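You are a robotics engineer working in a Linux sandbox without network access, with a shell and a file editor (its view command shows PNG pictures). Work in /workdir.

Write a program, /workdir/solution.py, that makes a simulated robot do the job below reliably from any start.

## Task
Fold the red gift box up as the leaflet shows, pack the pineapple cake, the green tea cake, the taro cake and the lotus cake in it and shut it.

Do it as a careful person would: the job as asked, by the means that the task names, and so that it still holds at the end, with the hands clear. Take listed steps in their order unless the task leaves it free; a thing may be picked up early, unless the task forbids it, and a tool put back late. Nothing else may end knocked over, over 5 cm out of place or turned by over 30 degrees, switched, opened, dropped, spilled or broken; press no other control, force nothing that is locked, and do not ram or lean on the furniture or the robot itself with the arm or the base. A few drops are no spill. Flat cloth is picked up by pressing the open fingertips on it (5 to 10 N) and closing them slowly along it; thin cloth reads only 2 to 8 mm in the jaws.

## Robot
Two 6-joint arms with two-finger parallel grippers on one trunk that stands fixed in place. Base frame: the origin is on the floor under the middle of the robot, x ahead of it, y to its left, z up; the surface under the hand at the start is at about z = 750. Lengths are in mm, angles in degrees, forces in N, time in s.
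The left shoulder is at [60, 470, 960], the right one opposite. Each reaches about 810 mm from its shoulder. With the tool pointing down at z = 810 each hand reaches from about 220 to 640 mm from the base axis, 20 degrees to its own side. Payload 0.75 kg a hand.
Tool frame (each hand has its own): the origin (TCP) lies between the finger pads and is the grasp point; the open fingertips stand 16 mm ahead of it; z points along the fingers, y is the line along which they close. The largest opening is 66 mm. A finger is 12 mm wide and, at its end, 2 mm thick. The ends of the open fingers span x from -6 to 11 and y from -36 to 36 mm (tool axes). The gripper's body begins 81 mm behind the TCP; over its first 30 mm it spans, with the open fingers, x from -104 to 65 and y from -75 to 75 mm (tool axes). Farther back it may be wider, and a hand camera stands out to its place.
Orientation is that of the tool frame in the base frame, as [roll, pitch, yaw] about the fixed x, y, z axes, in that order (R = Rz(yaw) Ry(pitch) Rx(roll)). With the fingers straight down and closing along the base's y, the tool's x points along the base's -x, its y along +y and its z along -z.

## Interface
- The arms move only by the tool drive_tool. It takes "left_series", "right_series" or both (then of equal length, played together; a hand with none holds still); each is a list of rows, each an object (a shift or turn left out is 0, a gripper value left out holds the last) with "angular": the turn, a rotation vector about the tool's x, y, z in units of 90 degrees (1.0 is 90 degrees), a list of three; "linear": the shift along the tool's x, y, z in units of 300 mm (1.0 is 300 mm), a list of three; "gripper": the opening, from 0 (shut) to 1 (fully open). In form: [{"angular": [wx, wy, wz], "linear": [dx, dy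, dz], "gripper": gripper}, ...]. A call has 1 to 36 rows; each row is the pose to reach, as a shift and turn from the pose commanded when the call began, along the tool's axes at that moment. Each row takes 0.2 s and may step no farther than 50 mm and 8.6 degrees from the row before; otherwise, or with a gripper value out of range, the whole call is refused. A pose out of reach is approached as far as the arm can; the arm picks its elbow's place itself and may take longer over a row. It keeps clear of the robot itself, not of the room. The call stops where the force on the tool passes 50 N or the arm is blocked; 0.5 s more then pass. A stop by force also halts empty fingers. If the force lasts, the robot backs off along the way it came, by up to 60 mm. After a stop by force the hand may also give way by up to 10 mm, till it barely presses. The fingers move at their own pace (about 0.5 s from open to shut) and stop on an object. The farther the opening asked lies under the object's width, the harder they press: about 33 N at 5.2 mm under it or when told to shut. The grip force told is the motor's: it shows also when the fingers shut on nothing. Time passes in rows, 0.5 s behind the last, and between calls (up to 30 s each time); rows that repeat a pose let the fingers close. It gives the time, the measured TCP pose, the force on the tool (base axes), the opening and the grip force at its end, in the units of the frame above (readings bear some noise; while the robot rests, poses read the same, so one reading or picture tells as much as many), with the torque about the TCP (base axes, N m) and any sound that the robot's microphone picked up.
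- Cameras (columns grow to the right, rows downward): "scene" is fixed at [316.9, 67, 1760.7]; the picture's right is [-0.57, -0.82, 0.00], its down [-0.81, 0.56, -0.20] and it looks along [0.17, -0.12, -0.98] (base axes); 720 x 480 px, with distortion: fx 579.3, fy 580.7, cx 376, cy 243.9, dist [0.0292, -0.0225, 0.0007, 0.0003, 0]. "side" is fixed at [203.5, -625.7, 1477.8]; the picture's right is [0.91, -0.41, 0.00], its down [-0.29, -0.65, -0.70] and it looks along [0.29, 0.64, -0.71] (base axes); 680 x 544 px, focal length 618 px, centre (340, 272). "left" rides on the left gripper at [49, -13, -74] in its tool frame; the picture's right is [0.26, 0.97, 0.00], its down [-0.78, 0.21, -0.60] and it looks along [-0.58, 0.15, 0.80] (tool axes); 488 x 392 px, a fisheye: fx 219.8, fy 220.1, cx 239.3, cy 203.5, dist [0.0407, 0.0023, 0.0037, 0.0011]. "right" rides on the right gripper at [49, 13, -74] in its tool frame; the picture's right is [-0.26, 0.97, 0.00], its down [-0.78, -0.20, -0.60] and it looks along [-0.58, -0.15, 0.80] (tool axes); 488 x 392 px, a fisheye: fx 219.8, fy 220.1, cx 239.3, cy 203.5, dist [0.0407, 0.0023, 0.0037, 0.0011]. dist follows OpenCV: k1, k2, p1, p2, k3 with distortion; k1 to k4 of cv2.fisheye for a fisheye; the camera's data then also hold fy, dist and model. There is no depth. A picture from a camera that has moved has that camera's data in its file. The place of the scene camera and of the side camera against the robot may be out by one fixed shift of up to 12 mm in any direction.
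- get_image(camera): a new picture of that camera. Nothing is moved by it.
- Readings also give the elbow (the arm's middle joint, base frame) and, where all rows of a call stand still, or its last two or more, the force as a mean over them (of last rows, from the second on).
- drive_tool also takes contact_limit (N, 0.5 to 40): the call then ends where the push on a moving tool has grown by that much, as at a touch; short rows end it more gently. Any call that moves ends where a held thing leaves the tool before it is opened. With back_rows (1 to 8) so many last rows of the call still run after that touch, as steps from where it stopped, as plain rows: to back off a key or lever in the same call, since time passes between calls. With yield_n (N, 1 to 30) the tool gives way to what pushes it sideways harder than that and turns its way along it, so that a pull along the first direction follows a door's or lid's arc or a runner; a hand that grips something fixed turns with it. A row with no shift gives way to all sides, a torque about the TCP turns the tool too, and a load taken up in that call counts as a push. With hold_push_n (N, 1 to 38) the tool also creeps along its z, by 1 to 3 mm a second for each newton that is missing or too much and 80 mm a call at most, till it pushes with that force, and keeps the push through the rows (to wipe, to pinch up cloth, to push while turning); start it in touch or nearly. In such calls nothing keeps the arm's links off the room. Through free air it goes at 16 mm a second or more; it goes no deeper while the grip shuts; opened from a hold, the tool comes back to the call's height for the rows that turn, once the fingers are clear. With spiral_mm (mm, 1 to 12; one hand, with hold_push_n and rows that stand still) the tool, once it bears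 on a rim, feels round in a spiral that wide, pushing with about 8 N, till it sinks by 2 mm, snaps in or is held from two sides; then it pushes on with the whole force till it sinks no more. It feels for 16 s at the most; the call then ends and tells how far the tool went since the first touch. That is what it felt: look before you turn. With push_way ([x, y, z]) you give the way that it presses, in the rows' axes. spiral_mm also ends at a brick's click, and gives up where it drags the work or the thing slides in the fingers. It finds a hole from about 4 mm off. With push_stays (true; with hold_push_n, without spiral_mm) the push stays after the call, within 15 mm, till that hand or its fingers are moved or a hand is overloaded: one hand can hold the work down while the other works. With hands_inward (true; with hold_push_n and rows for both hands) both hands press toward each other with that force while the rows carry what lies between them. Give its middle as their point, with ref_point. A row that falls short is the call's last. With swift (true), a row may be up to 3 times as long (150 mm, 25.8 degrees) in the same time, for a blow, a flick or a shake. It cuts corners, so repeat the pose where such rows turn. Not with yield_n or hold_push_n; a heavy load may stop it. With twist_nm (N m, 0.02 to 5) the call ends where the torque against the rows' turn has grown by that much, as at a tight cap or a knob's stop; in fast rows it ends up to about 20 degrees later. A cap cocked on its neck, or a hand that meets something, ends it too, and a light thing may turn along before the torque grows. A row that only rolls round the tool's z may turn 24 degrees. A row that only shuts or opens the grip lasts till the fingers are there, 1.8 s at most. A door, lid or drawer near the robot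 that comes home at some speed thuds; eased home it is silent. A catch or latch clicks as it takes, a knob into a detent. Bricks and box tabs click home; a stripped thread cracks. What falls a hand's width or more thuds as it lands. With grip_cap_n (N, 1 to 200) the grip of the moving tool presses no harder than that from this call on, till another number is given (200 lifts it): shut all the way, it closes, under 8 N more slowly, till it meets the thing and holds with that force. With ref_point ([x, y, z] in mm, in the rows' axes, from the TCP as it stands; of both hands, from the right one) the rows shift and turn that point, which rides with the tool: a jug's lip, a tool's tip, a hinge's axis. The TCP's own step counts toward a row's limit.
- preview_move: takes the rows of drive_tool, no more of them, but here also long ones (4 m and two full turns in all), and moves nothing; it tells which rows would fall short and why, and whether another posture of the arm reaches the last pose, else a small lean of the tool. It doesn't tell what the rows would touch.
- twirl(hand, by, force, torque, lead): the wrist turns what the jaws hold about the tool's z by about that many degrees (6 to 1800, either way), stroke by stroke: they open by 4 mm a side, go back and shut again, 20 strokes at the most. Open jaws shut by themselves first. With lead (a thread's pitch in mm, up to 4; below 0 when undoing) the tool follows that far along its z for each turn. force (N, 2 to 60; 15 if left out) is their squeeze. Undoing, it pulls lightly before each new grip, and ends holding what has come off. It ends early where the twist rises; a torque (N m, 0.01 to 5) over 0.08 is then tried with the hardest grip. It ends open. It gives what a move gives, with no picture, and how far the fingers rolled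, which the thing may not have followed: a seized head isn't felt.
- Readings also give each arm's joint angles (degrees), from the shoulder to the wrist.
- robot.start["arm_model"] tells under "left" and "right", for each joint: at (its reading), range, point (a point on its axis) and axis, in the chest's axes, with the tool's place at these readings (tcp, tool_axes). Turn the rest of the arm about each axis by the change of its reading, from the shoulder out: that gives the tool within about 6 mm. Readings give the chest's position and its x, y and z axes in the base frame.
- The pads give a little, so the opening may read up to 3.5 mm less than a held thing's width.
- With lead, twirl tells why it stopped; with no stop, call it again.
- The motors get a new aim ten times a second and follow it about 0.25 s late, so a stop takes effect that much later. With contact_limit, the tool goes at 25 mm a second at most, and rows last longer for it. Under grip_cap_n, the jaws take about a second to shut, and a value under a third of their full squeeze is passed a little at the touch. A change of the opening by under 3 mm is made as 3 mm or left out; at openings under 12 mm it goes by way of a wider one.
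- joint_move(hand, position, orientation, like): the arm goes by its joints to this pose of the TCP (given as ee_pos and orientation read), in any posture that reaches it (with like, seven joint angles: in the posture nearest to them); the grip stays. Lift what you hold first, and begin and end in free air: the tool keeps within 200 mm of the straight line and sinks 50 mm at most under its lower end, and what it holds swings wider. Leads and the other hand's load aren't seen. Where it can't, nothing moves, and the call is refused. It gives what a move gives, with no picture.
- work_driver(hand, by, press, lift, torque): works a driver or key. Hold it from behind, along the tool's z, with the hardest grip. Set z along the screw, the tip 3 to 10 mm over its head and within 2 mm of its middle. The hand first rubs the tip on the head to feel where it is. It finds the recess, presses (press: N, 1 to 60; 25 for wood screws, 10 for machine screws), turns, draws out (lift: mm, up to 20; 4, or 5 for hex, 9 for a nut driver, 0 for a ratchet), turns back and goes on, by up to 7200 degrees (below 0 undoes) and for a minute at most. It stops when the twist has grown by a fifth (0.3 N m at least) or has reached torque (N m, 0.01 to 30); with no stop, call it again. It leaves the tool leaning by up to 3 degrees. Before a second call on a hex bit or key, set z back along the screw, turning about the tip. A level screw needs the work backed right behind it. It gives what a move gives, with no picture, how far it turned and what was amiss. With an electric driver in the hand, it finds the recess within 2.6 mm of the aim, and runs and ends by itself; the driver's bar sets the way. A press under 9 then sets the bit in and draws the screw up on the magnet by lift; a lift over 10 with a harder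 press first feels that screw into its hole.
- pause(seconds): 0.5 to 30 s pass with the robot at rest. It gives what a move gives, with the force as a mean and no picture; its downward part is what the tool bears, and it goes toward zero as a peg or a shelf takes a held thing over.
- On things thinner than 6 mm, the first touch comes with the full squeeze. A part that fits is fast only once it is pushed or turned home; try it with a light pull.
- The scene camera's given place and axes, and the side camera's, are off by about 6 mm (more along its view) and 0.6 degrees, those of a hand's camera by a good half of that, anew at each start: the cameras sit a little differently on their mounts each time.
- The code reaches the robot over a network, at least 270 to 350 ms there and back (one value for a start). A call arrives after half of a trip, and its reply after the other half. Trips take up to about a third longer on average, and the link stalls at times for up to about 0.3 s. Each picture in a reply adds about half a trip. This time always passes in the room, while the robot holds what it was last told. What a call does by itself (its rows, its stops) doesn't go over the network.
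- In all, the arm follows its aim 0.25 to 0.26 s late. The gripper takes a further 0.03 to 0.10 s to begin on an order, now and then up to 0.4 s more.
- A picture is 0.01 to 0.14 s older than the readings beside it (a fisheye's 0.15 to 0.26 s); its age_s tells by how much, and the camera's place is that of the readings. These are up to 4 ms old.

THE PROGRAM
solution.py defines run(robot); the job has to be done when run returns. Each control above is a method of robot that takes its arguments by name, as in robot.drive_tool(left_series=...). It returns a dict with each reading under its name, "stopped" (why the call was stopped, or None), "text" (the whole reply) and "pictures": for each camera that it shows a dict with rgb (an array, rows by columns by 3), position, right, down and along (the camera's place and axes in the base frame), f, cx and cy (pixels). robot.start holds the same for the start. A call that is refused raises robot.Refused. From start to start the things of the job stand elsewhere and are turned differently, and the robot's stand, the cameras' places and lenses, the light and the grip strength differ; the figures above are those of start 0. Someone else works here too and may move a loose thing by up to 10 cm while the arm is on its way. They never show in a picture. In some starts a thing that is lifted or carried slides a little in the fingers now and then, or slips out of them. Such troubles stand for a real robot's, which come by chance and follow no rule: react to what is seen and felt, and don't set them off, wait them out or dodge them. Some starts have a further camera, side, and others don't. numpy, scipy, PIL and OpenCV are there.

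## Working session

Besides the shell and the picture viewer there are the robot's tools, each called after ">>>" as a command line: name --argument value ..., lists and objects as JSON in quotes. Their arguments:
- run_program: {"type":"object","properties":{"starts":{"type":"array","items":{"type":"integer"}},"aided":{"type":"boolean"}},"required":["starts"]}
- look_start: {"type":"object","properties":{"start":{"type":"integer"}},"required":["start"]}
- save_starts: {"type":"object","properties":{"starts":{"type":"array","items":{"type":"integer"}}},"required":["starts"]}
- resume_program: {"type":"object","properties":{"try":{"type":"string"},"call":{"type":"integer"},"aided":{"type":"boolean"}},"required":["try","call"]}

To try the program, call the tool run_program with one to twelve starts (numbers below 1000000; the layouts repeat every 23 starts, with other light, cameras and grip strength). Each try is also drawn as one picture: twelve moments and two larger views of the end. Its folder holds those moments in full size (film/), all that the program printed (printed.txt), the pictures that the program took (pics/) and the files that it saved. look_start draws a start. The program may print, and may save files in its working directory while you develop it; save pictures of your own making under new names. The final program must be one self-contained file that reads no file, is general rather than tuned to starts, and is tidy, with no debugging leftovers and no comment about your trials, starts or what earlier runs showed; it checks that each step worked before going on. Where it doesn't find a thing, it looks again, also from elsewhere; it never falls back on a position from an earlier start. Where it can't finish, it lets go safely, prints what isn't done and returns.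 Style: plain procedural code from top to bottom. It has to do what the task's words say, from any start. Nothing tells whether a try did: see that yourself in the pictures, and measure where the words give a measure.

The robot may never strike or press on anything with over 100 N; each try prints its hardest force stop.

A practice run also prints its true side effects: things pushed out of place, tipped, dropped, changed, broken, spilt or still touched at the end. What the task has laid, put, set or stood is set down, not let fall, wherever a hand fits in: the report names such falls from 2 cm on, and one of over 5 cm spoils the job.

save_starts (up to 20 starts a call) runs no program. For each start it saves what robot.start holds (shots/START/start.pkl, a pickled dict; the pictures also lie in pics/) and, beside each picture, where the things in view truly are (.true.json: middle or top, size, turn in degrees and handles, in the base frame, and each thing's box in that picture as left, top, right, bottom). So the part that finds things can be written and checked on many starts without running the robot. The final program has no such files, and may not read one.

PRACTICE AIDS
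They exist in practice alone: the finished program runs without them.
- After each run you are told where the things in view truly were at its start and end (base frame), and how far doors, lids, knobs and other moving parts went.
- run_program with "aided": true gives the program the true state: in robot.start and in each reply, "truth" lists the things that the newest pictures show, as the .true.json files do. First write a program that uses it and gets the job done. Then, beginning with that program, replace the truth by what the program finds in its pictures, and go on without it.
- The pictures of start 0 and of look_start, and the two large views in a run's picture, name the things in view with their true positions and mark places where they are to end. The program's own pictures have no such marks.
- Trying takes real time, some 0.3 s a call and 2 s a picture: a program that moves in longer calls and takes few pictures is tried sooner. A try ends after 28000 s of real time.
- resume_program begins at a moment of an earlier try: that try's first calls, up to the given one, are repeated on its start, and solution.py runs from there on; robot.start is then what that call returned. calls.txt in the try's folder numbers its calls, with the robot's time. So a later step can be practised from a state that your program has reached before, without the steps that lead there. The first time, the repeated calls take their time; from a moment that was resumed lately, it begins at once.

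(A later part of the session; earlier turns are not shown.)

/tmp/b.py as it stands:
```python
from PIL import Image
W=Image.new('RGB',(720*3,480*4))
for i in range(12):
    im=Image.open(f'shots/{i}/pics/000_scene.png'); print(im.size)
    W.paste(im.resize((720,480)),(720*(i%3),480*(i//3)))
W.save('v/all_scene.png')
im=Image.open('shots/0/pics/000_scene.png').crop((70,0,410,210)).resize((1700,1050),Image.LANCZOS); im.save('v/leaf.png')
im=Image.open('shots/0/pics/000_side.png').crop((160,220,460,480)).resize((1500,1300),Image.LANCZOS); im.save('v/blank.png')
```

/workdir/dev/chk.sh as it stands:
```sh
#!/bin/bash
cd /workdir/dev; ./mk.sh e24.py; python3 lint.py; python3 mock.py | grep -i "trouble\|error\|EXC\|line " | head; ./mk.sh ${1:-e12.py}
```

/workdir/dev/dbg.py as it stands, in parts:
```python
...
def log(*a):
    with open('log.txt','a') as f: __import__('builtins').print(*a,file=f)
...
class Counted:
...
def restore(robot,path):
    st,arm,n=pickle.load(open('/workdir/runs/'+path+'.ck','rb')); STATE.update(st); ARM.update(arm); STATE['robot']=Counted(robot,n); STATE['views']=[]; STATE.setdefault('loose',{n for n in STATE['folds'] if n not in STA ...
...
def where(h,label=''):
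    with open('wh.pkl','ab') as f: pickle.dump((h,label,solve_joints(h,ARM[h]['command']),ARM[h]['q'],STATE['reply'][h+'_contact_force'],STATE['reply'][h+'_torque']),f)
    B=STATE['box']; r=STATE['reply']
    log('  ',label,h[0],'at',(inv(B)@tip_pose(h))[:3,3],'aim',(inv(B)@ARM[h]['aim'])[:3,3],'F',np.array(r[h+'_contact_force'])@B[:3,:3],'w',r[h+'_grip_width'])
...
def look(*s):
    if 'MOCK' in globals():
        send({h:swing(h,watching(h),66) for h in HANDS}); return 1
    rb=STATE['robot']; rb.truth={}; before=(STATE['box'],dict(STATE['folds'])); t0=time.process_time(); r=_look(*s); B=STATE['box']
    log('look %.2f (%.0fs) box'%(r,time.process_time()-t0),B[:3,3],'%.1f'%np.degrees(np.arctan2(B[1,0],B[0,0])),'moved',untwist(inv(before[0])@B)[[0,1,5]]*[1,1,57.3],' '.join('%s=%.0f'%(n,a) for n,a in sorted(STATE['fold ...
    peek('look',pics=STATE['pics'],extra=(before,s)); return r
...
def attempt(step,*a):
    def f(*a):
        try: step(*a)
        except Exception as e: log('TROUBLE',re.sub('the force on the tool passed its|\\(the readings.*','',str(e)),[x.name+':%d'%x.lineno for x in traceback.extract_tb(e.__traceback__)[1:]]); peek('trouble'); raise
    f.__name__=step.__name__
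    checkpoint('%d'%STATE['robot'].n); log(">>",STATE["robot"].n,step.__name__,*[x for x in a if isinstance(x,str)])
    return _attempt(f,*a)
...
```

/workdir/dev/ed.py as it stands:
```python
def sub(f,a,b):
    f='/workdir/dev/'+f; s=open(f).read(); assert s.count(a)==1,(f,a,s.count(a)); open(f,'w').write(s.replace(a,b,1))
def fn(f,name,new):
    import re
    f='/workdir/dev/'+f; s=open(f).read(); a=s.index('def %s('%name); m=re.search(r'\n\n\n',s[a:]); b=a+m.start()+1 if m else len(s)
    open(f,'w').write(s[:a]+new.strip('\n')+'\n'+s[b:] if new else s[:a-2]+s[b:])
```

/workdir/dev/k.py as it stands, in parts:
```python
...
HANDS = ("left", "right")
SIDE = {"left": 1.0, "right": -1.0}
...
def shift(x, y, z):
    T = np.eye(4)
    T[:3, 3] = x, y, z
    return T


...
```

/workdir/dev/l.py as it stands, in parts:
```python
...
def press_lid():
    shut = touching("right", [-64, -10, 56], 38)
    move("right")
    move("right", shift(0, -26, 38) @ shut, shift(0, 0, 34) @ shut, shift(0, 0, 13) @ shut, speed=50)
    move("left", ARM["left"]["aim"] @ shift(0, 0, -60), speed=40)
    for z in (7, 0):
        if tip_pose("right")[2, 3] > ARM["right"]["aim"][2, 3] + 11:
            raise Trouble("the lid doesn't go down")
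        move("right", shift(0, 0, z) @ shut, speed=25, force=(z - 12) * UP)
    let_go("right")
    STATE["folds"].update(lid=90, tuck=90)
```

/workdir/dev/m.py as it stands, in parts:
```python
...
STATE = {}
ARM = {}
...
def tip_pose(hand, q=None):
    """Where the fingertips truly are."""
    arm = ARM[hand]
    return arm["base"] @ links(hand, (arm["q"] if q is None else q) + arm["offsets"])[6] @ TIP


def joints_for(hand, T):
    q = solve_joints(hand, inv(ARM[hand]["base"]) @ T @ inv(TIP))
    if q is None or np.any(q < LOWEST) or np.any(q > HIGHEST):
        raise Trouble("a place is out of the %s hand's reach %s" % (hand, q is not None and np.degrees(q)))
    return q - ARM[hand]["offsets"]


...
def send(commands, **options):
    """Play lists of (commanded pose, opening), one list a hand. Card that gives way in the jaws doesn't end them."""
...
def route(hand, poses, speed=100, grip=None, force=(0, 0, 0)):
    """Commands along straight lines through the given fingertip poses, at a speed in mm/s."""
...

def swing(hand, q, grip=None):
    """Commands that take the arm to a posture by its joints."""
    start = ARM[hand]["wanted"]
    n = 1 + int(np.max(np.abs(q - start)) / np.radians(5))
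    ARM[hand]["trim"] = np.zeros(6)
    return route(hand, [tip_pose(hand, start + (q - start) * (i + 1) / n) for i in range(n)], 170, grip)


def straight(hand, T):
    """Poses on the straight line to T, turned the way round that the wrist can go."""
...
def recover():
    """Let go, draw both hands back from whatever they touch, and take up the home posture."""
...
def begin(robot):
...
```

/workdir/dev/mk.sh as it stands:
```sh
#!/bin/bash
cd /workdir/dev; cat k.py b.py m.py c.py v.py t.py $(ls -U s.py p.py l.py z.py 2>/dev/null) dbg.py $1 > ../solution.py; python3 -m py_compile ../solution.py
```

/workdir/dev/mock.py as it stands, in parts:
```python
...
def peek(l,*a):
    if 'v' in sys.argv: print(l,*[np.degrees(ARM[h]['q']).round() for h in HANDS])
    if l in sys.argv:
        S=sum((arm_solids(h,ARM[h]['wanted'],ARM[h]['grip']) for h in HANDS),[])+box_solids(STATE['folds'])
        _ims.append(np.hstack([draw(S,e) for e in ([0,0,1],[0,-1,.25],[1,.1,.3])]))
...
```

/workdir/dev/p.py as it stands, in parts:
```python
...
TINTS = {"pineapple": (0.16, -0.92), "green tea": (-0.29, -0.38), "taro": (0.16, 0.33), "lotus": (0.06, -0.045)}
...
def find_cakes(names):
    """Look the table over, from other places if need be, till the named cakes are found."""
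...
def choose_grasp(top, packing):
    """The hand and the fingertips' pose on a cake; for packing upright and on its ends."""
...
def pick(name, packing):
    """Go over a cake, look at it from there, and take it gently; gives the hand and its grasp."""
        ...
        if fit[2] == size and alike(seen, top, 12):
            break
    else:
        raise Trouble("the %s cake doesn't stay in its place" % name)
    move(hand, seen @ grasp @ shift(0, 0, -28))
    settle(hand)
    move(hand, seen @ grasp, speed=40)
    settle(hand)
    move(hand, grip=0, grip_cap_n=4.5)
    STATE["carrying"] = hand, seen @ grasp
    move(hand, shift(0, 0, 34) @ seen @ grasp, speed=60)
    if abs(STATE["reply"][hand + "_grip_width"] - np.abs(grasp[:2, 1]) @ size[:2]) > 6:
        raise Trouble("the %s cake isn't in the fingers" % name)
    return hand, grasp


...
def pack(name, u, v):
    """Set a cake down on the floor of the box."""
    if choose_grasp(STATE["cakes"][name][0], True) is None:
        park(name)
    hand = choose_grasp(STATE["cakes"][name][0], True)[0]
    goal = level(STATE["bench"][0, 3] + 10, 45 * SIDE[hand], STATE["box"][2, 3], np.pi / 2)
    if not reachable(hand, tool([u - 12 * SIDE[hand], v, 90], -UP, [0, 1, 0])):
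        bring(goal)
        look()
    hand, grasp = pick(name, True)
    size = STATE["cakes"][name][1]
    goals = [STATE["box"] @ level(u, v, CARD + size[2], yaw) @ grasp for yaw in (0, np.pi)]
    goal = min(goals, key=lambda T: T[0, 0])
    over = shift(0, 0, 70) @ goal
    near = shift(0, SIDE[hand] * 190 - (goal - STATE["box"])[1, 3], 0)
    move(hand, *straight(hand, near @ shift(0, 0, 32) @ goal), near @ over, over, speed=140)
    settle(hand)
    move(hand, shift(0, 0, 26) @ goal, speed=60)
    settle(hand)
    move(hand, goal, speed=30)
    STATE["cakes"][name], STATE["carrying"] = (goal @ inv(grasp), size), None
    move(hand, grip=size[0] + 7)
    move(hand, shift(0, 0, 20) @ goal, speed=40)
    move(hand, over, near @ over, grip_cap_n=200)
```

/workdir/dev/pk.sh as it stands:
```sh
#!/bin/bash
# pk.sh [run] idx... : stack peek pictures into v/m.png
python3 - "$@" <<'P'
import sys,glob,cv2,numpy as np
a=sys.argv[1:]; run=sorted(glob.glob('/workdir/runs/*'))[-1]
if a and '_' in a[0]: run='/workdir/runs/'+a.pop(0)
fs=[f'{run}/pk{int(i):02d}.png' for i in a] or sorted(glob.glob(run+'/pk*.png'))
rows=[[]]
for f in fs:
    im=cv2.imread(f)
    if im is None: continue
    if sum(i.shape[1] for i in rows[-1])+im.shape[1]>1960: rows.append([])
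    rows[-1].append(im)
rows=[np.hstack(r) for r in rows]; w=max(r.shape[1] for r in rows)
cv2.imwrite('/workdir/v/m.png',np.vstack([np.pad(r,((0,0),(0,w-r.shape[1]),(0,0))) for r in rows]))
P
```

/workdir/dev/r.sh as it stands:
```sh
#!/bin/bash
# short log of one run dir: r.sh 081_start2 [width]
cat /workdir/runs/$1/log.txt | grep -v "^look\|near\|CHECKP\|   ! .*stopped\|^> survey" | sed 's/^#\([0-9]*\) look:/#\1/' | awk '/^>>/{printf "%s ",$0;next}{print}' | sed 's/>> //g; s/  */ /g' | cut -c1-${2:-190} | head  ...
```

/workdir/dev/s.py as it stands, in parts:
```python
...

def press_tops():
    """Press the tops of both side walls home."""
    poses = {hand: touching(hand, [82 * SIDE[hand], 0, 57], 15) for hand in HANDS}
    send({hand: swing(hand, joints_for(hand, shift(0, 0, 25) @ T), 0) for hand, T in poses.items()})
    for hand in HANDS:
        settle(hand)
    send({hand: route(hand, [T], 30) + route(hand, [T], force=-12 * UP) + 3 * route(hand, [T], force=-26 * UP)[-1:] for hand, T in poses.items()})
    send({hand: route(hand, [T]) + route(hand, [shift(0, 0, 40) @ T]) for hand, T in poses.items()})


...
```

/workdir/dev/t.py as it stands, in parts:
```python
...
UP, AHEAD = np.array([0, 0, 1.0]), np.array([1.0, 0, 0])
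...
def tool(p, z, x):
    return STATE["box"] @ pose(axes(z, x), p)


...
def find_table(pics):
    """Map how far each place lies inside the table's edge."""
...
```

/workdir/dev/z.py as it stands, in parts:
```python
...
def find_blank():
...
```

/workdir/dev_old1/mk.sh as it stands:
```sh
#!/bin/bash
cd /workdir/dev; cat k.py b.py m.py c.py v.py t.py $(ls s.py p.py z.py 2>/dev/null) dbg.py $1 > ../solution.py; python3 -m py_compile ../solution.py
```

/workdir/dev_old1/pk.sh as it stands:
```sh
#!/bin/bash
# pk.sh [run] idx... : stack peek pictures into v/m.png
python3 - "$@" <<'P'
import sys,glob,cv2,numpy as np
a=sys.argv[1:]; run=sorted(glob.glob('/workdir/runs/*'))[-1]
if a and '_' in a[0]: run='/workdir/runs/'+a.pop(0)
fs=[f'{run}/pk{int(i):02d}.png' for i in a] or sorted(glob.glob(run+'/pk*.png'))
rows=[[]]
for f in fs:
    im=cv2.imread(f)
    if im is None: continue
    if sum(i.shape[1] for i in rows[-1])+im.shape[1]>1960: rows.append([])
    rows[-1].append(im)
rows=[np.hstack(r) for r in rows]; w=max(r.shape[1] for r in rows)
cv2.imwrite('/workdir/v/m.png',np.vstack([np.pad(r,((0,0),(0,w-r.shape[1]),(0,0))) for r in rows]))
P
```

```bash
cd /workdir/dev && cat > e28.py <<'E'
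_move=move
def main(robot):
    global move
    begin(Counted(robot)); find_blank(); find_table(find_cakes(TINTS)); STATE['bench']=STATE['box']
    for name,cap in zip(TINTS,(2,3,4.5,3)):
        def move(hand,*a,**k):
            if k.get('grip_cap_n')==4.5: k['grip_cap_n']=cap
            _move(hand,*a,**k)
            r=STATE['reply']
            if ARM[hand]['grip']==0: out.append('%s:%.1f/%.1f'%(k.get('grip_cap_n',''),r[hand+'_finger_force'],r[hand+'_grip_width']))
        out=[]
        try:
            packing=choose_grasp(STATE['cakes'][name][0],True) is not None
            hand,grasp=pick(name,packing)
            T=ARM[hand]['aim']
            move(hand,shift(0,40,-10)@T,shift(0,0,-28)@T,speed=140)
            for c in (5,5.5,6,6.5,7,8,9,10,12,14,17,20):
                move(hand,grip_cap_n=c)
                if 'crack' in STATE['reply']['text']: out.append('CRACK'); break
        except Trouble as e: out.append(str(e)[:60]+str('crack' in STATE['reply']['text']))
        log(name,packing,*out); move=_move; recover()
E
./mk.sh e28.py
```

```text
(no output)
```

>>> run_program --starts '[5,13]' --aided true

```text
start 5: the program ran to its end; ended at 262 s after 151 calls; force stops 0; side effects: cake pineapple broken; cake tea broken; cake taro broken; picture: runs/098_start5/film.png
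truly, at the start (base frame, mm): red gift box middle [327.0, 13.0, 754.0], turned -96.0 degrees; pineapple cake middle [473.0, 276.0, 763.0], turned 3.0 degrees; red gift box inside top [331.0, 13.0, 755.0], turned -96.0 degrees; green tea cake middle [386.0, 324.0, 763.0], turned -165.0 degrees; taro cake middle [287.0, -253.0, 763.0], turned 47.0 degrees; lotus cake middle [537.0, -143.0, 763.0], turned 50.0 degrees; red gift box right outer wall middle [316.0, -101.0, 754.0], turned to -0.0 degrees (shut 90.0, open 0.0); red gift box right wall top middle [313.0, -131.0, 754.0], turned to 0.0 degrees (shut 90.0, open 0.0); red gift box right back ear middle [395.0, -102.0, 754.0], turned to 0.0 degrees (shut 90.0, open 0.0); red gift box right inner wall middle [310.0, -160.0, 754.0], turned to 0.0 degrees (shut 90.0, open 0.0); red gift box right front ear middle [237.0, -87.0, 754.0], turned to -0.0 degrees (shut 90.0, open 0.0); red gift box back wall middle [407.0, 5.0, 754.0], turned to -0.0 degrees (shut 90.0, open 0.0); red gift box right lid wing middle [477.0, -98.0, 754.0], turned to 0.0 degrees (shut 90.0, open 0.0); red gift box front wall middle [247.0, 21.0, 754.0], turned to 0.0 degrees (shut 90.0, open 0.0); red gift box lid middle [486.0, -2.0, 754.0], turned to -0.0 degrees (shut 90.0, open 0.0); red gift box left wall top middle [341.0, 157.0, 754.0], turned to 0.0 degrees (shut 90.0, open 0.0)
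truly, at the end (base frame, mm): red gift box middle [327.0, 13.0, 754.0], turned -96.0 degrees; pineapple cake middle [472.0, 276.0, 763.0], turned 3.0 degrees; red gift box inside top [331.0, 13.0, 755.0], turned -96.0 degrees; green tea cake middle [387.0, 325.0, 763.0], turned -165.0 degrees; taro cake middle [286.0, -253.0, 763.0], turned 48.0 degrees; lotus cake middle [537.0, -144.0, 763.0], turned 50.0 degrees; red gift box left inner wall middle [344.0, 187.0, 754.0], turned to 0.0 degrees (shut 90.0, open 0.0); red gift box left wall top middle [341.0, 157.0, 754.0], turned to 0.0 degrees (shut 90.0, open 0.0); red gift box right inner wall middle [310.0, -160.0, 754.0], turned to 0.0 degrees (shut 90.0, open 0.0); red gift box left outer wall middle [338.0, 128.0, 754.0], turned to -0.0 degrees (shut 90.0, open 0.0); red gift box left back ear middle [416.0, 114.0, 754.0], turned to 0.0 degrees (shut 90.0, open 0.0); red gift box right wall top middle [313.0, -131.0, 754.0], turned to 0.0 degrees (shut 90.0, open 0.0); red gift box right back ear middle [395.0, -102.0, 754.0], turned to 0.0 degrees (shut 90.0, open 0.0); red gift box right lid wing middle [477.0, -98.0, 754.0], turned to 0.0 degrees (shut 90.0, open 0.0); red gift box left lid wing middle [496.0, 93.0, 754.0], turned to 0.0 degrees (shut 90.0, open 0.0); red gift box left front ear middle [259.0, 129.0, 754.0], turned to -0.0 degrees (shut 90.0, open 0.0)
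truly, parts that move: red gift box right outer wall turns from 90 (shut) to 0 (open) degrees: -0 at the start, -0 to -0 on the way, -0 at the end; red gift box right wall top turns from 90 (shut) to 0 (open) degrees: 0 at the start, 0 to 0 on the way, 0 at the end; red gift box right back ear turns from 90 (shut) to 0 (open) degrees: 0 at the start, 0 to 0 on the way, 0 at the end; red gift box right inner wall turns from 90 (shut) to 0 (open) degrees: 0 at the start, 0 to 0 on the way, 0 at the end; red gift box right front ear turns from 90 (shut) to 0 (open) degrees: -0 at the start, -0 to -0 on the way, -0 at the end; red gift box back wall turns from 90 (shut) to 0 (open) degrees: -0 at the start, -0 to -0 on the way, -0 at the end; red gift box right lid wing turns from 90 (shut) to 0 (open) degrees: 0 at the start, 0 to 0 on the way, 0 at the end; red gift box front wall turns from 90 (shut) to 0 (open) degrees: 0 at the start, 0 to 0 on the way, 0 at the end

start 13: the program ran to its end; ended at 287 s after 170 calls; force stops 0; side effects: none; picture: runs/098_start13/film.png
truly, at the start (base frame, mm): red gift box middle [399.0, -41.0, 743.0], turned 28.0 degrees; pineapple cake middle [561.0, 215.0, 753.0], turned -177.0 degrees; red gift box inside top [397.0, -38.0, 745.0], turned 28.0 degrees; green tea cake middle [367.0, 319.0, 753.0], turned -52.0 degrees; taro cake middle [366.0, -259.0, 753.0], turned -147.0 degrees; lotus cake middle [503.0, -405.0, 753.0], turned -41.0 degrees; red gift box left front ear middle [340.0, -161.0, 743.0], turned to -0.0 degrees (shut 90.0, open 0.0); red gift box front wall middle [436.0, -112.0, 743.0], turned to 0.0 degrees (shut 90.0, open 0.0); red gift box left outer wall middle [297.0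, -94.0, 743.0], turned to -0.0 degrees (shut 90.0, open 0.0); red gift box lid middle [326.0, 100.0, 743.0], turned to -0.0 degrees (shut 90.0, open 0.0); red gift box tuck flap middle [291.0, 167.0, 743.0], turned to -0.0 degrees (shut 90.0, open 0.0); red gift box left wall top middle [271.0, -108.0, 743.0], turned to 0.0 degrees (shut 90.0, open 0.0); red gift box left inner wall middle [245.0, -122.0, 743.0], turned to 0.0 degrees (shut 90.0, open 0.0); red gift box right lid wing middle [410.0, 146.0, 743.0], turned to 0.0 degrees (shut 90.0, open 0.0); red gift box back wall middle [362.0, 30.0, 743.0], turned to -0.0 degrees (shut 90.0, open 0.0); red gift box left lid wing middle [240.0, 57.0, 743.0], turned to 0.0 degrees (shut 90.0, open 0.0)
truly, at the end (base frame, mm): red gift box middle [399.0, -41.0, 743.0], turned 28.0 degrees; pineapple cake middle [560.0, 213.0, 753.0], turned -177.0 degrees; red gift box inside top [397.0, -38.0, 745.0], turned 28.0 degrees; green tea cake middle [366.0, 320.0, 753.0], turned -52.0 degrees; taro cake middle [365.0, -260.0, 753.0], turned -148.0 degrees; lotus cake middle [504.0, -405.0, 753.0], turned -42.0 degrees; red gift box left front ear middle [340.0, -161.0, 743.0], turned to -0.0 degrees (shut 90.0, open 0.0); red gift box right lid wing middle [410.0, 146.0, 743.0], turned to 0.0 degrees (shut 90.0, open 0.0); red gift box tuck flap middle [291.0, 167.0, 743.0], turned to -0.0 degrees (shut 90.0, open 0.0); red gift box front wall middle [436.0, -112.0, 743.0], turned to 0.0 degrees (shut 90.0, open 0.0)
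truly, parts that move: red gift box left front ear turns from 90 (shut) to 0 (open) degrees: -0 at the start, -0 to -0 on the way, -0 at the end; red gift box front wall turns from 90 (shut) to 0 (open) degrees: 0 at the start, 0 to 0 on the way, 0 at the end; red gift box left outer wall turns from 90 (shut) to 0 (open) degrees: -0 at the start, -0 to -0 on the way, -0 at the end; red gift box lid turns from 90 (shut) to 0 (open) degrees: -0 at the start, -0 to -0 on the way, -0 at the end; red gift box tuck flap turns from 90 (shut) to 0 (open) degrees: -0 at the start, -0 to -0 on the way, -0 at the end; red gift box left wall top turns from 90 (shut) to 0 (open) degrees: 0 at the start, 0 to 0 on the way, 0 at the end; red gift box left inner wall turns from 90 (shut) to 0 (open) degrees: 0 at the start, 0 to 0 on the way, 0 at the end; red gift box right lid wing turns from 90 (shut) to 0 (open) degrees: 0 at the start, 0 to 0 on the way, 0 at the end
```

```bash
cd /workdir/runs; grep -h "True\|False\|crack\|Error" 098*/log.txt | cut -c1-330
```

```text
pineapple True 2:3.1/53.0 :3.4/53.0 :2.9/53.0 5:3.5/52.8 5.5:4.1/52.8 6:4.6/52.8 6.5:6.2/52.4 7:6.2/52.4 8:6.9/52.4 9:9.0/51.9 10:9.2/51.9 12:12.0/51.7 14:14.4/51.1 17:14.5/51.1 20:17.1/50.0
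green tea True 3:3.4/53.4 :3.0/53.4 :3.4/53.4 5:3.6/53.4 5.5:4.3/53.2 6:4.1/53.2 6.5:6.7/52.8 7:6.4/52.8 8:6.9/52.8 9:9.1/52.4 10:8.9/52.4 12:11.7/52.2 14:13.9/52.1 17:14.7/52.1 20:18.1/51.7
taro True 4.5:4.4/52.8 :4.5/52.8 :4.2/52.8 5:4.1/52.8 5.5:4.7/52.8 6:4.1/52.8 6.5:4.7/52.8 7:4.3/52.8 8:6.7/52.4 9:7.6/52.2 10:9.6/51.9 12:11.7/51.7 14:14.1/51.1 17:14.2/51.1 20:18.6/50.5
lotus True 3:2.0/53.4 :2.1/53.4 :2.0/53.4 5:6.0/52.6 5.5:5.4/52.6 6:6.0/52.6 6.5:5.3/52.6 7:6.4/52.6 8:6.8/52.2 9:8.6/51.9 10:8.7/51.9 12:11.4/51.7 14:14.6/51.1 17:14.6/51.1 20:16.3/49.8
   ! 70 heard: crack
pineapple True 2:2.3/51.8 :2.5/51.8 :2.7/51.8 5:5.1/49.3 5.5:4.4/49.3 6:4.6/49.3 6.5:4.6/49.3 7:4.4/49.3 8:5.2/48.4 9:8.4/45.3 CRACK
   ! 98 heard: crack
green tea True 3:4.0/52.2 :3.7/52.2 :4.0/52.2 5:3.6/52.2 5.5:4.0/52.2 6:3.4/52.2 6.5:6.8/50.9 7:6.2/50.9 8:6.8/50.9 9:7.7/50.2 10:6.7/50.2 12:9.4/47.8 CRACK
   ! 122 heard: crack
taro True 4.5:5.7/49.4 :4.7/49.1 :5.1/49.1 5:4.5/49.1 5.5:5.2/49.1 6:5.2/49.1 6.5:4.8/49.1 7:4.6/49.1 8:5.1/47.6 CRACK
lotus True 3:4.3/50.4 :5.1/50.4 a place is out of the right hand's reach [37.2 69.  22.  -0.False
```

```bash
cd /workdir/dev
python3 - <<'E'
from ed import *
sub('p.py','grip_cap_n=4.5','grip_cap_n=2')
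sub('p.py','@ size[:2]) > 6:','@ size[:2]) > 8:')
E
cat mock.py e24.py
```

```text
import os,sys
os.makedirs('/tmp/mock',exist_ok=True); os.chdir('/tmp/mock')
exec(open('/workdir/solution.py').read()); exec(open('/workdir/dev/geo.py').read())
MOCK=True
class Mock:
    start={}; n=0; Refused=KeyError
    def drive_tool(s,**k): return {'stopped':None,'text':''}
    pause=drive_tool
def note(r):
    for h in HANDS: ARM[h]['q']=ARM[h]['wanted']; r[h+'_contact_force']=[0,0,0]; r[h+'_grip_width']=max(8,ARM[h]['grip'])
    STATE['reply']=r
    return r
_send=send; _cf=command_for; _Q={}; _ims=[]
def command_for(h,T,f):
    C=_cf(h,T,f); _Q[C.tobytes()]=ARM[h]['wanted']; return C
def send(commands,**o):
    n=max(map(len,commands.values())); worst={}
    for i in sorted(set(range(0,n,2))|{n-1}):
        S={}
        for h in HANDS:
            if h in commands: C,g=commands[h][min(i,len(commands[h])-1)]; S[h]=arm_solids(h,_Q[C.tobytes()],g)
            else: S[h]=arm_solids(h,ARM[h]['wanted'],ARM[h]['grip'])
        res={'hands':(gap(S['left'],S['right']),10)}
        for h in commands:
            res['plat '+h]=(gap(S[h],PLAT),25)
            body=[s for s in S[h] if not s[0].startswith('fing')]
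            res['table '+h]=(min((round(apply(T,s[0])[:,2].min()-STATE['box'][2,3]),k) for k,T,s in body),26)
            res['box '+h]=(gap(body,box_solids(STATE['folds'])),5)
            if any(f.name in('look','go') for f in traceback.extract_stack()): res['fing '+h]=(gap(S[h],box_solids(STATE['folds'])),10)
        for k,(g,lim) in res.items():
            if g[0]<lim and g<worst.get(k,(1e9,)): worst[k]=g+(f'{i+1}/{n}',)
    if worst: print('  WARN',[f'{f.name}:{f.lineno}' for f in traceback.extract_stack()[1:-1] if f.name not in('move',)],worst)
    _send(commands,**o)
log=print; checkpoint=lambda n:0; where=lambda *a:0
def peek(l,*a):
    if 'v' in sys.argv: print(l,*[np.degrees(ARM[h]['q']).round() for h in HANDS])
    if l in sys.argv:
        S=sum((arm_solids(h,ARM[h]['wanted'],ARM[h]['grip']) for h in HANDS),[])+box_solids(STATE['folds'])
        _ims.append(np.hstack([draw(S,e) for e in ([0,0,1],[0,-1,.25],[1,.1,.3])]))
try: main(Mock()); print('mock ok')
except Exception: print(traceback.format_exc()[-900:])
if _ims: cv2.imwrite('/workdir/v/mock.png',np.vstack(_ims))
def main(robot):
    restore(robot,'081_start16/109'); STATE['robot']=robot; F=STATE['folds']; F.update(FLAT)
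    _n=note
    def step(f,*a,**k):
        STATE['folds'].update(k); STATE['heard']=[]
        try: f(*a)
        except Trouble as e: print('TROUBLE',f.__name__,e,[x.name for x in traceback.extract_tb(e.__traceback__)][1:])
        look()
    step(work_front,'right',1); step(work_front,'right',1,front=25)
    step(work_back,'left',1,front=80); step(work_back,'left',1,lid=27)
    step(face_box,back=79,lid=-45,**{e:-33 for e in('fear+','fear-','bear+','bear-')})
    for h,n in zip(HANDS,'+-'): step(work_ears,h,['fear'+n,'bear'+n])
    for h,n in zip(HANDS,'+-'):
        step(work_side,h,n); step(work_side,h,n,**{'inner'+n:14}); step(work_side,h,n,**{'inner'+n:36}); step(work_side,h,n,**{'inner'+n:66}); step(work_side,h,n,**{'inner'+n:42,'outer'+n:46})
        step(work_side,h,n,**{'inner'+n:65,'outer'+n:46,'top'+n:35})
    step(press_tops)
    step(bring,level(430,25,STATE['box'][2,3],np.pi/2))
    step(work_wing,'left','wing+'); step(work_wing,'right','wing-'); step(work_tuck); step(work_lid)
```

```bash
cd /workdir/dev && python3 - <<'E'
from ed import *
fn('m.py','swing','''
def swing(hand, q, grip=None):
    """Commands that take the arm to a posture by its joints, without letting the fingertips dip on the way."""
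    start = ARM[hand]["wanted"]
    poses = [tip_pose(hand, between) for between in np.linspace(start, q, 2 + int(np.max(np.abs(q - start)) / np.radians(5)))]
    lowest = min(poses[0][2, 3], poses[-1][2, 3], 900)
    ARM[hand]["trim"] = np.zeros(6)
    return route(hand, [shift(0, 0, max(0, lowest - T[2, 3])) @ T for T in poses[1:]], 170, grip)
''')
fn('s.py','press_tops','''
def press_tops():
    """Lay the fingers across the tops of both side walls and press them home."""
    poses = {hand: tool([80 * s, 0, 63], [-0.87 * s, 0, -0.5], -UP) @ shift(0, 0, 14) for hand, s in SIDE.items()}
    send({hand: swing(hand, joints_for(hand, shift(0, 0, 30) @ T), 0) for hand, T in poses.items()})
    send({hand: route(hand, [T], 30) + route(hand, [T], force=-10 * UP) + 3 * route(hand, [T], force=-22 * UP)[-1:] for hand, T in poses.items()})
    send({hand: route(hand, [T]) + route(hand, [shift(0, 0, 40) @ T]) for hand, T in poses.items()})
''')
sub('l.py','''    move("left", ARM["left"]["aim"] @ shift(0, 0, -60), speed=40)
''','''    move("left", ARM["left"]["aim"] @ shift(0, 0, -90), speed=40)
''')
E
cat > e29.py <<'E'
RUN='097_start5/343'
def main(robot):
    restore(robot,RUN)
    poses = {hand: tool([80 * s, 0, 63], [-0.87 * s, 0, -0.5], -UP) @ shift(0, 0, 14) for hand, s in SIDE.items()}
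    send({hand: swing(hand, joints_for(hand, shift(0, 0, 30) @ T), 0) for hand, T in poses.items()})
    for f in (4,10,16,22,30):
        send({hand: route(hand, [T], 30) + route(hand, [T], force=-f/2 * UP) + 3 * route(hand, [T], force=-f * UP)[-1:] for hand, T in poses.items()})
        for h in HANDS: where(h,f)
        peek('p%d'%f,('left','right','scene'))
        send({hand: route(hand, [T]) + route(hand, [shift(0, 0, 20) @ T]) for hand, T in poses.items()})
        peek('up',('left','right'))
    look()
E
./chk.sh e29.py; ./mk.sh e24.py; python3 mock.py | cut -c1-220 | tail -22; ./mk.sh e29.py; grep press_tops /workdir/runs/097*/log.txt
```

```text
undefined set() unused set()
  WARN ['main:1868', 'step:1859', 'work_side:1676', 'latch_side:1853', 'latch_side:1150', 'step_back:886', 'let_go:881'] {'hands': (9, 'bar', 'bar', '9/9')}
  WARN ['main:1867', 'step:1859', 'work_side:1665', 'raise_side:1041'] {'table right': (21, 'bar', '5/36')}
  WARN ['main:1867', 'step:1859', 'work_side:1671', 'roll_side:1075'] {'hands': (8, 'bar', 'bar', '34/34')}
  WARN ['main:1867', 'step:1859', 'work_side:1671', 'roll_side:1076'] {'hands': (8, 'bar', 'bar', '2/2')}
  WARN ['main:1867', 'step:1859', 'work_side:1672', 'step_back:886', 'let_go:881'] {'hands': (8, 'bar', 'bar', '3/8')}
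>> w 8
  WARN ['main:1867', 'step:1859', 'work_side:1673', 'latch_side:1853', 'latch_side:1140', 'tip_side:1087'] {'box right': (4, 'fish', 'lid', '2/2')}
  WARN ['main:1867', 'step:1859', 'work_side:1673', 'latch_side:1853', 'latch_side:1146', 'press_fold:1131', 'slide_box:1103'] {'box right': (1, 'bar', 'lid', '13/17')}
  WARN ['main:1867', 'step:1859', 'work_side:1673', 'latch_side:1853', 'latch_side:1148', 'hold:877'] {'hands': (9, 'bar', 'bar', '10/10')}
  WARN ['main:1867', 'step:1859', 'work_side:1673', 'latch_side:1853', 'latch_side:1149', 'release:1194'] {'hands': (9, 'bar', 'bar', '2/2')}
  WARN ['main:1867', 'step:1859', 'work_side:1673', 'latch_side:1853', 'latch_side:1150', 'step_back:886', 'let_go:881'] {'hands': (9, 'bar', 'bar', '8/8')}
  WARN ['main:1868', 'step:1859', 'work_side:1671', 'roll_side:1075'] {'hands': (8, 'bar', 'bar', '34/34')}
  WARN ['main:1868', 'step:1859', 'work_side:1671', 'roll_side:1076'] {'hands': (8, 'bar', 'bar', '2/2')}
  WARN ['main:1868', 'step:1859', 'work_side:1672', 'step_back:886', 'let_go:881'] {'hands': (8, 'bar', 'bar', '3/8')}
>> w 8
  WARN ['main:1868', 'step:1859', 'work_side:1673', 'latch_side:1853', 'latch_side:1140', 'tip_side:1087'] {'box right': (4, 'fish', 'lid', '2/2')}
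  WARN ['main:1868', 'step:1859', 'work_side:1673', 'latch_side:1853', 'latch_side:1146', 'press_fold:1131', 'slide_box:1103'] {'box right': (1, 'bar', 'lid', '13/17')}
  WARN ['main:1868', 'step:1859', 'work_side:1673', 'latch_side:1853', 'latch_side:1148', 'hold:877'] {'hands': (9, 'bar', 'bar', '10/10')}
  WARN ['main:1868', 'step:1859', 'work_side:1673', 'latch_side:1853', 'latch_side:1149', 'release:1194'] {'hands': (9, 'bar', 'bar', '2/2')}
  WARN ['main:1868', 'step:1859', 'work_side:1673', 'latch_side:1853', 'latch_side:1150', 'step_back:886', 'let_go:881'] {'hands': (9, 'bar', 'bar', '8/8')}
  WARN ['main:1871', 'step:1859', 'work_wing:1446', 'go:862'] {'fing left': (7, 'fing+1', 'tuck', '11/15')}
mock ok
/workdir/runs/097_start11/log.txt:>> 354 press_tops
/workdir/runs/097_start12/log.txt:>> 484 press_tops
/workdir/runs/097_start18/log.txt:>> 405 press_tops
/workdir/runs/097_start3/log.txt:>> 363 press_tops
/workdir/runs/097_start5/log.txt:>> 343 press_tops
/workdir/runs/097_start8/log.txt:>> 471 press_tops
```

>>> resume_program --try "097_start5" --call 343 --aided true

```text
start 5: the program ran to its end; ended at 761 s after 43 calls; force stops 0; side effects: none; picture: runs/099_start5/film.png
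truly, at the start (base frame, mm): red gift box middle [327.0, 13.0, 754.0], turned -96.0 degrees; pineapple cake middle [473.0, 276.0, 763.0], turned 3.0 degrees; red gift box inside top [331.0, 13.0, 755.0], turned -96.0 degrees; green tea cake middle [386.0, 324.0, 763.0], turned -165.0 degrees; taro cake middle [287.0, -253.0, 763.0], turned 47.0 degrees; lotus cake middle [537.0, -143.0, 763.0], turned 50.0 degrees; red gift box right outer wall middle [316.0, -101.0, 754.0], turned to -0.0 degrees (shut 90.0, open 0.0); red gift box right wall top middle [313.0, -131.0, 754.0], turned to 0.0 degrees (shut 90.0, open 0.0); red gift box right back ear middle [395.0, -102.0, 754.0], turned to 0.0 degrees (shut 90.0, open 0.0); red gift box right inner wall middle [310.0, -160.0, 754.0], turned to 0.0 degrees (shut 90.0, open 0.0); red gift box right front ear middle [237.0, -87.0, 754.0], turned to -0.0 degrees (shut 90.0, open 0.0); red gift box back wall middle [407.0, 5.0, 754.0], turned to -0.0 degrees (shut 90.0, open 0.0); red gift box right lid wing middle [477.0, -98.0, 754.0], turned to 0.0 degrees (shut 90.0, open 0.0); red gift box front wall middle [247.0, 21.0, 754.0], turned to 0.0 degrees (shut 90.0, open 0.0); red gift box lid middle [486.0, -2.0, 754.0], turned to -0.0 degrees (shut 90.0, open 0.0); red gift box left wall top middle [341.0, 157.0, 754.0], turned to 0.0 degrees (shut 90.0, open 0.0)
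truly, at the end (base frame, mm): red gift box middle [401.0, 9.0, 754.0], turned 89.0 degrees; pineapple cake middle [473.0, 276.0, 763.0], turned 3.0 degrees; red gift box inside top [397.0, 9.0, 755.0], turned 89.0 degrees; green tea cake middle [386.0, 324.0, 763.0], turned -165.0 degrees; taro cake middle [337.0, -334.0, 763.0], turned 48.0 degrees; lotus cake middle [459.0, -335.0, 763.0], turned 50.0 degrees; red gift box right lid wing middle [307.0, 106.0, 842.0], turned to -1.1 degrees (shut 90.0, open 0.0); red gift box left lid wing middle [306.0, -86.0, 843.0], turned to 1.3 degrees (shut 90.0, open 0.0); red gift box right wall top middle [402.0, 94.0, 807.0], turned to 93.2 degrees (shut 90.0, open 0.0); red gift box left wall top middle [400.0, -76.0, 807.0], turned to 93.1 degrees (shut 90.0, open 0.0); red gift box right outer wall middle [402.0, 97.0, 781.0], turned to 89.5 degrees (shut 90.0, open 0.0); red gift box right inner wall middle [402.0, 90.0, 781.0], turned to 86.1 degrees (shut 90.0, open 0.0); red gift box left outer wall middle [400.0, -80.0, 781.0], turned to 89.5 degrees (shut 90.0, open 0.0); red gift box left inner wall middle [400.0, -72.0, 781.0], turned to 86.1 degrees (shut 90.0, open 0.0); red gift box lid middle [307.0, 10.0, 842.0], turned to -47.8 degrees (shut 90.0, open 0.0); red gift box tuck flap middle [251.0, 10.0, 891.0], turned to -0.9 degrees (shut 90.0, open 0.0)
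truly, parts that move: red gift box right outer wall turns from 90 (shut) to 0 (open) degrees: -0 at the start, -0 to 90.6 on the way, 89.5 at the end; red gift box right wall top turns from 90 (shut) to 0 (open) degrees: 0 at the start, -2.4 to 94.7 on the way, 93.2 at the end; red gift box right back ear turns from 90 (shut) to 0 (open) degrees: 0 at the start, -35.2 to 165.3 on the way, 89.5 at the end; red gift box right inner wall turns from 90 (shut) to 0 (open) degrees: 0 at the start, 0 to 133.6 on the way, 86.1 at the end; red gift box right front ear turns from 90 (shut) to 0 (open) degrees: -0 at the start, -44.5 to 154.7 on the way, 89.5 at the end; red gift box back wall turns from 90 (shut) to 0 (open) degrees: -0 at the start, -0 to 160.6 on the way, 89.4 at the end; red gift box right lid wing turns from 90 (shut) to 0 (open) degrees: 0 at the start, -2.5 to 4.3 on the way, -1.1 at the end; red gift box front wall turns from 90 (shut) to 0 (open) degrees: 0 at the start, 0 to 152.6 on the way, 88.8 at the end
```

```bash
cd /workdir/runs; cat 099*/log.txt | cut -c1-170
```

```text
   4 l at [65.9  1.2 58.7] aim [67.9 -0.  56. ] F [3.1 3.7 8. ] w 0.0
   4 r at [-65.7  -0.8  58.3] aim [-67.9  -0.   56. ] F [-1.   1.1  8.2] w 0.0
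#0 p4: back=89 bear+=90 bear-=90 fear+=90 fear-=90 inner+=101 inner-=101 outer+=90 outer-=90 top+=78 top-=78 | box 401 9 754 89 t0
#1 up:  | box 401 9 754 89 t0
   10 l at [64.8  0.9 57.9] aim [67.9 -0.  56. ] F [ 1.3  1.7 13.4] w 0.0
   10 r at [-65.2   0.   57.9] aim [-67.9  -0.   56. ] F [-3.2  4.5 13.9] w 0.0
#2 p10:  | box 401 9 754 89 t0
#3 up:  | box 401 9 754 89 t0
   16 l at [65.8  1.8 58.1] aim [67.9 -0.  56. ] F [ 1.9  2.5 18.5] w 0.0
   16 r at [-63.4   0.   57.2] aim [-67.9  -0.   56. ] F [ 2.4 -1.3 15.9] w 0.0
#4 p16: inner+=99 top+=82 | box 401 9 754 89 t0
#5 up:  | box 401 9 754 89 t0
   22 l at [66.1  2.  56.4] aim [67.9 -0.  56. ] F [ 0.4  1.  21.5] w 0.0
   22 r at [-65.    2.4  55.6] aim [-67.9  -0.   56. ] F [-0.3  3.  20.6] w 0.0
#6 p22: inner+=87 inner-=86 top+=94 top-=95 | box 401 9 754 89 t0
#7 up: top-=93 | box 401 9 754 89 t0
   30 l at [67.   1.4 56.4] aim [67.9 -0.  56. ] F [ 0.2  0.9 31. ] w 0.0
   30 r at [-65.1   2.2  55.7] aim [-67.9  -0.   56. ] F [ 0.4  0.9 32.2] w 0.0
#8 p30:  | box 401 9 754 89 t0
#9 up:  | box 401 9 754 89 t0
look 0.76 (1s) box [402.1   7.6 753.7] 89.6 moved [-0.1  0.1 -0.1] back=89 bear+=90 bear-=90 fear+=90 fear-=90 front=92 inner+=90 inner-=90 lid=-47 outer+=90 outer-=90 to
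#10 look: lid=-48 | box 401 9 754 89 t0
CHECKPOINT end call 386
```

```bash
cd /workdir/dev; python3 - <<'E'
from ed import *
sub('s.py','force=-10 * UP) + 3 * route(hand, [T], force=-22 * UP)','force=-15 * UP) + 3 * route(hand, [T], force=-31 * UP)')
E
./r.sh 097_start8 150 | sed -n '/fold_side left/,/press_tops/p' | grep -v TROUBLE; ./pk.sh 097_start8 11 12 14
```

```text
218 fold_side left + 218 work_side left + #9 inner+=31 | box 409 3 750 89 t0
236 work_side left + #10 inner+=26 outer+=42 | box 408 3 750 89 t0
252 work_side left + w 21.3 #11 bear+=84 bear-=73 inner+=72 outer+=52 top+=40 | box 404 3 750 89 t0
#12 trouble: back=92 bear+=90 bear-=78 fear+=90 fear-=82 outer+=90 top+=38 | box 404 3 750 89 t0
#13 bear+=85 fear-=78 outer+=52 | box 404 3 750 89 t0
#14 trouble: bear+=94 bear-=82 fear-=84 outer+=90 | box 407 2 750 88 t0
#15 bear+=85 fear-=78 outer+=52 | box 407 2 750 88 t0
#16 trouble: bear+=90 fear-=83 outer+=90 | box 409 1 750 87 t0
#17 bear+=85 fear-=78 outer+=53 | box 409 1 750 87 t0
390 work_side left + w 8.4 ! 402 heard: click, click
#18 bear+=90 bear-=80 inner+=100 outer+=90 top+=79 | box 409 1 750 87 t0
415 fold_side right - 415 work_side right - #19 inner-=28 | box 409 3 750 88 t0
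431 work_side right - #20 bear-=83 fear-=81 inner-=26 outer-=39 | box 408 4 750 88 t0
447 work_side right - w 19.6 ! 460 heard: click, click
#21 bear-=89 inner-=91 outer-=90 top-=88 | box 408 5 750 87 t0
471 press_tops 475 pack_cakes #22 inner+=98 inner-=88 top+=81 top-=91 | box 408 5 750 87 t0
```

View /workdir/v/m.png

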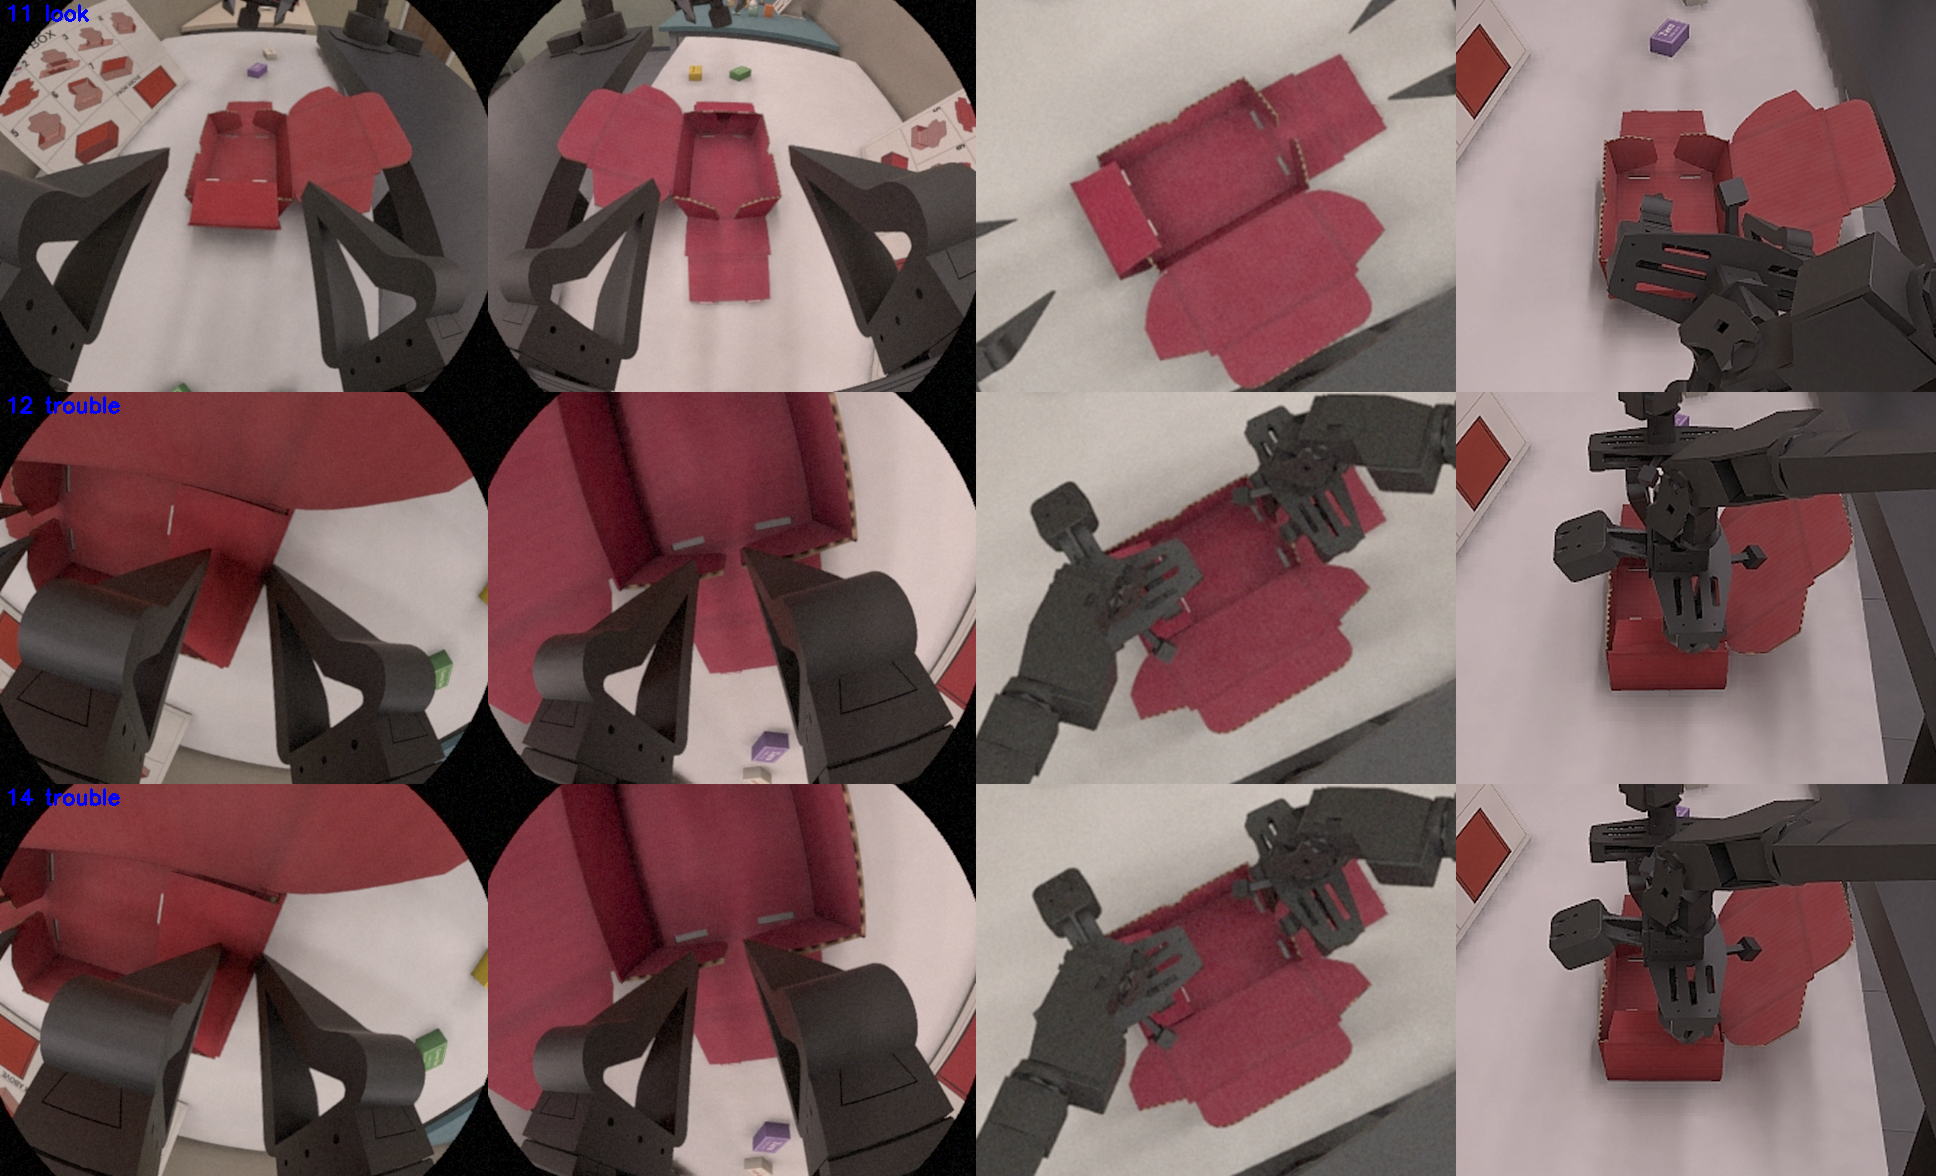

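```bash
cd /workdir/dev; cat > e30.py <<'E'
RUN='097_start8/315'
_s1=send
def main(robot):
    global send
    restore(robot,RUN)
    def send(c,**o):
        st=[f.name for f in traceback.extract_stack()]
        on='roll_side' in st and 'go' not in st and max(map(len,c.values()))>20
        STATE['talk']=3*on; STATE['cams']=('left','right','scene')
        _s1(c,**o)
    attempt(work_side,'left','+')
E
./mk.sh e30.py
```

```text
(no output)
```

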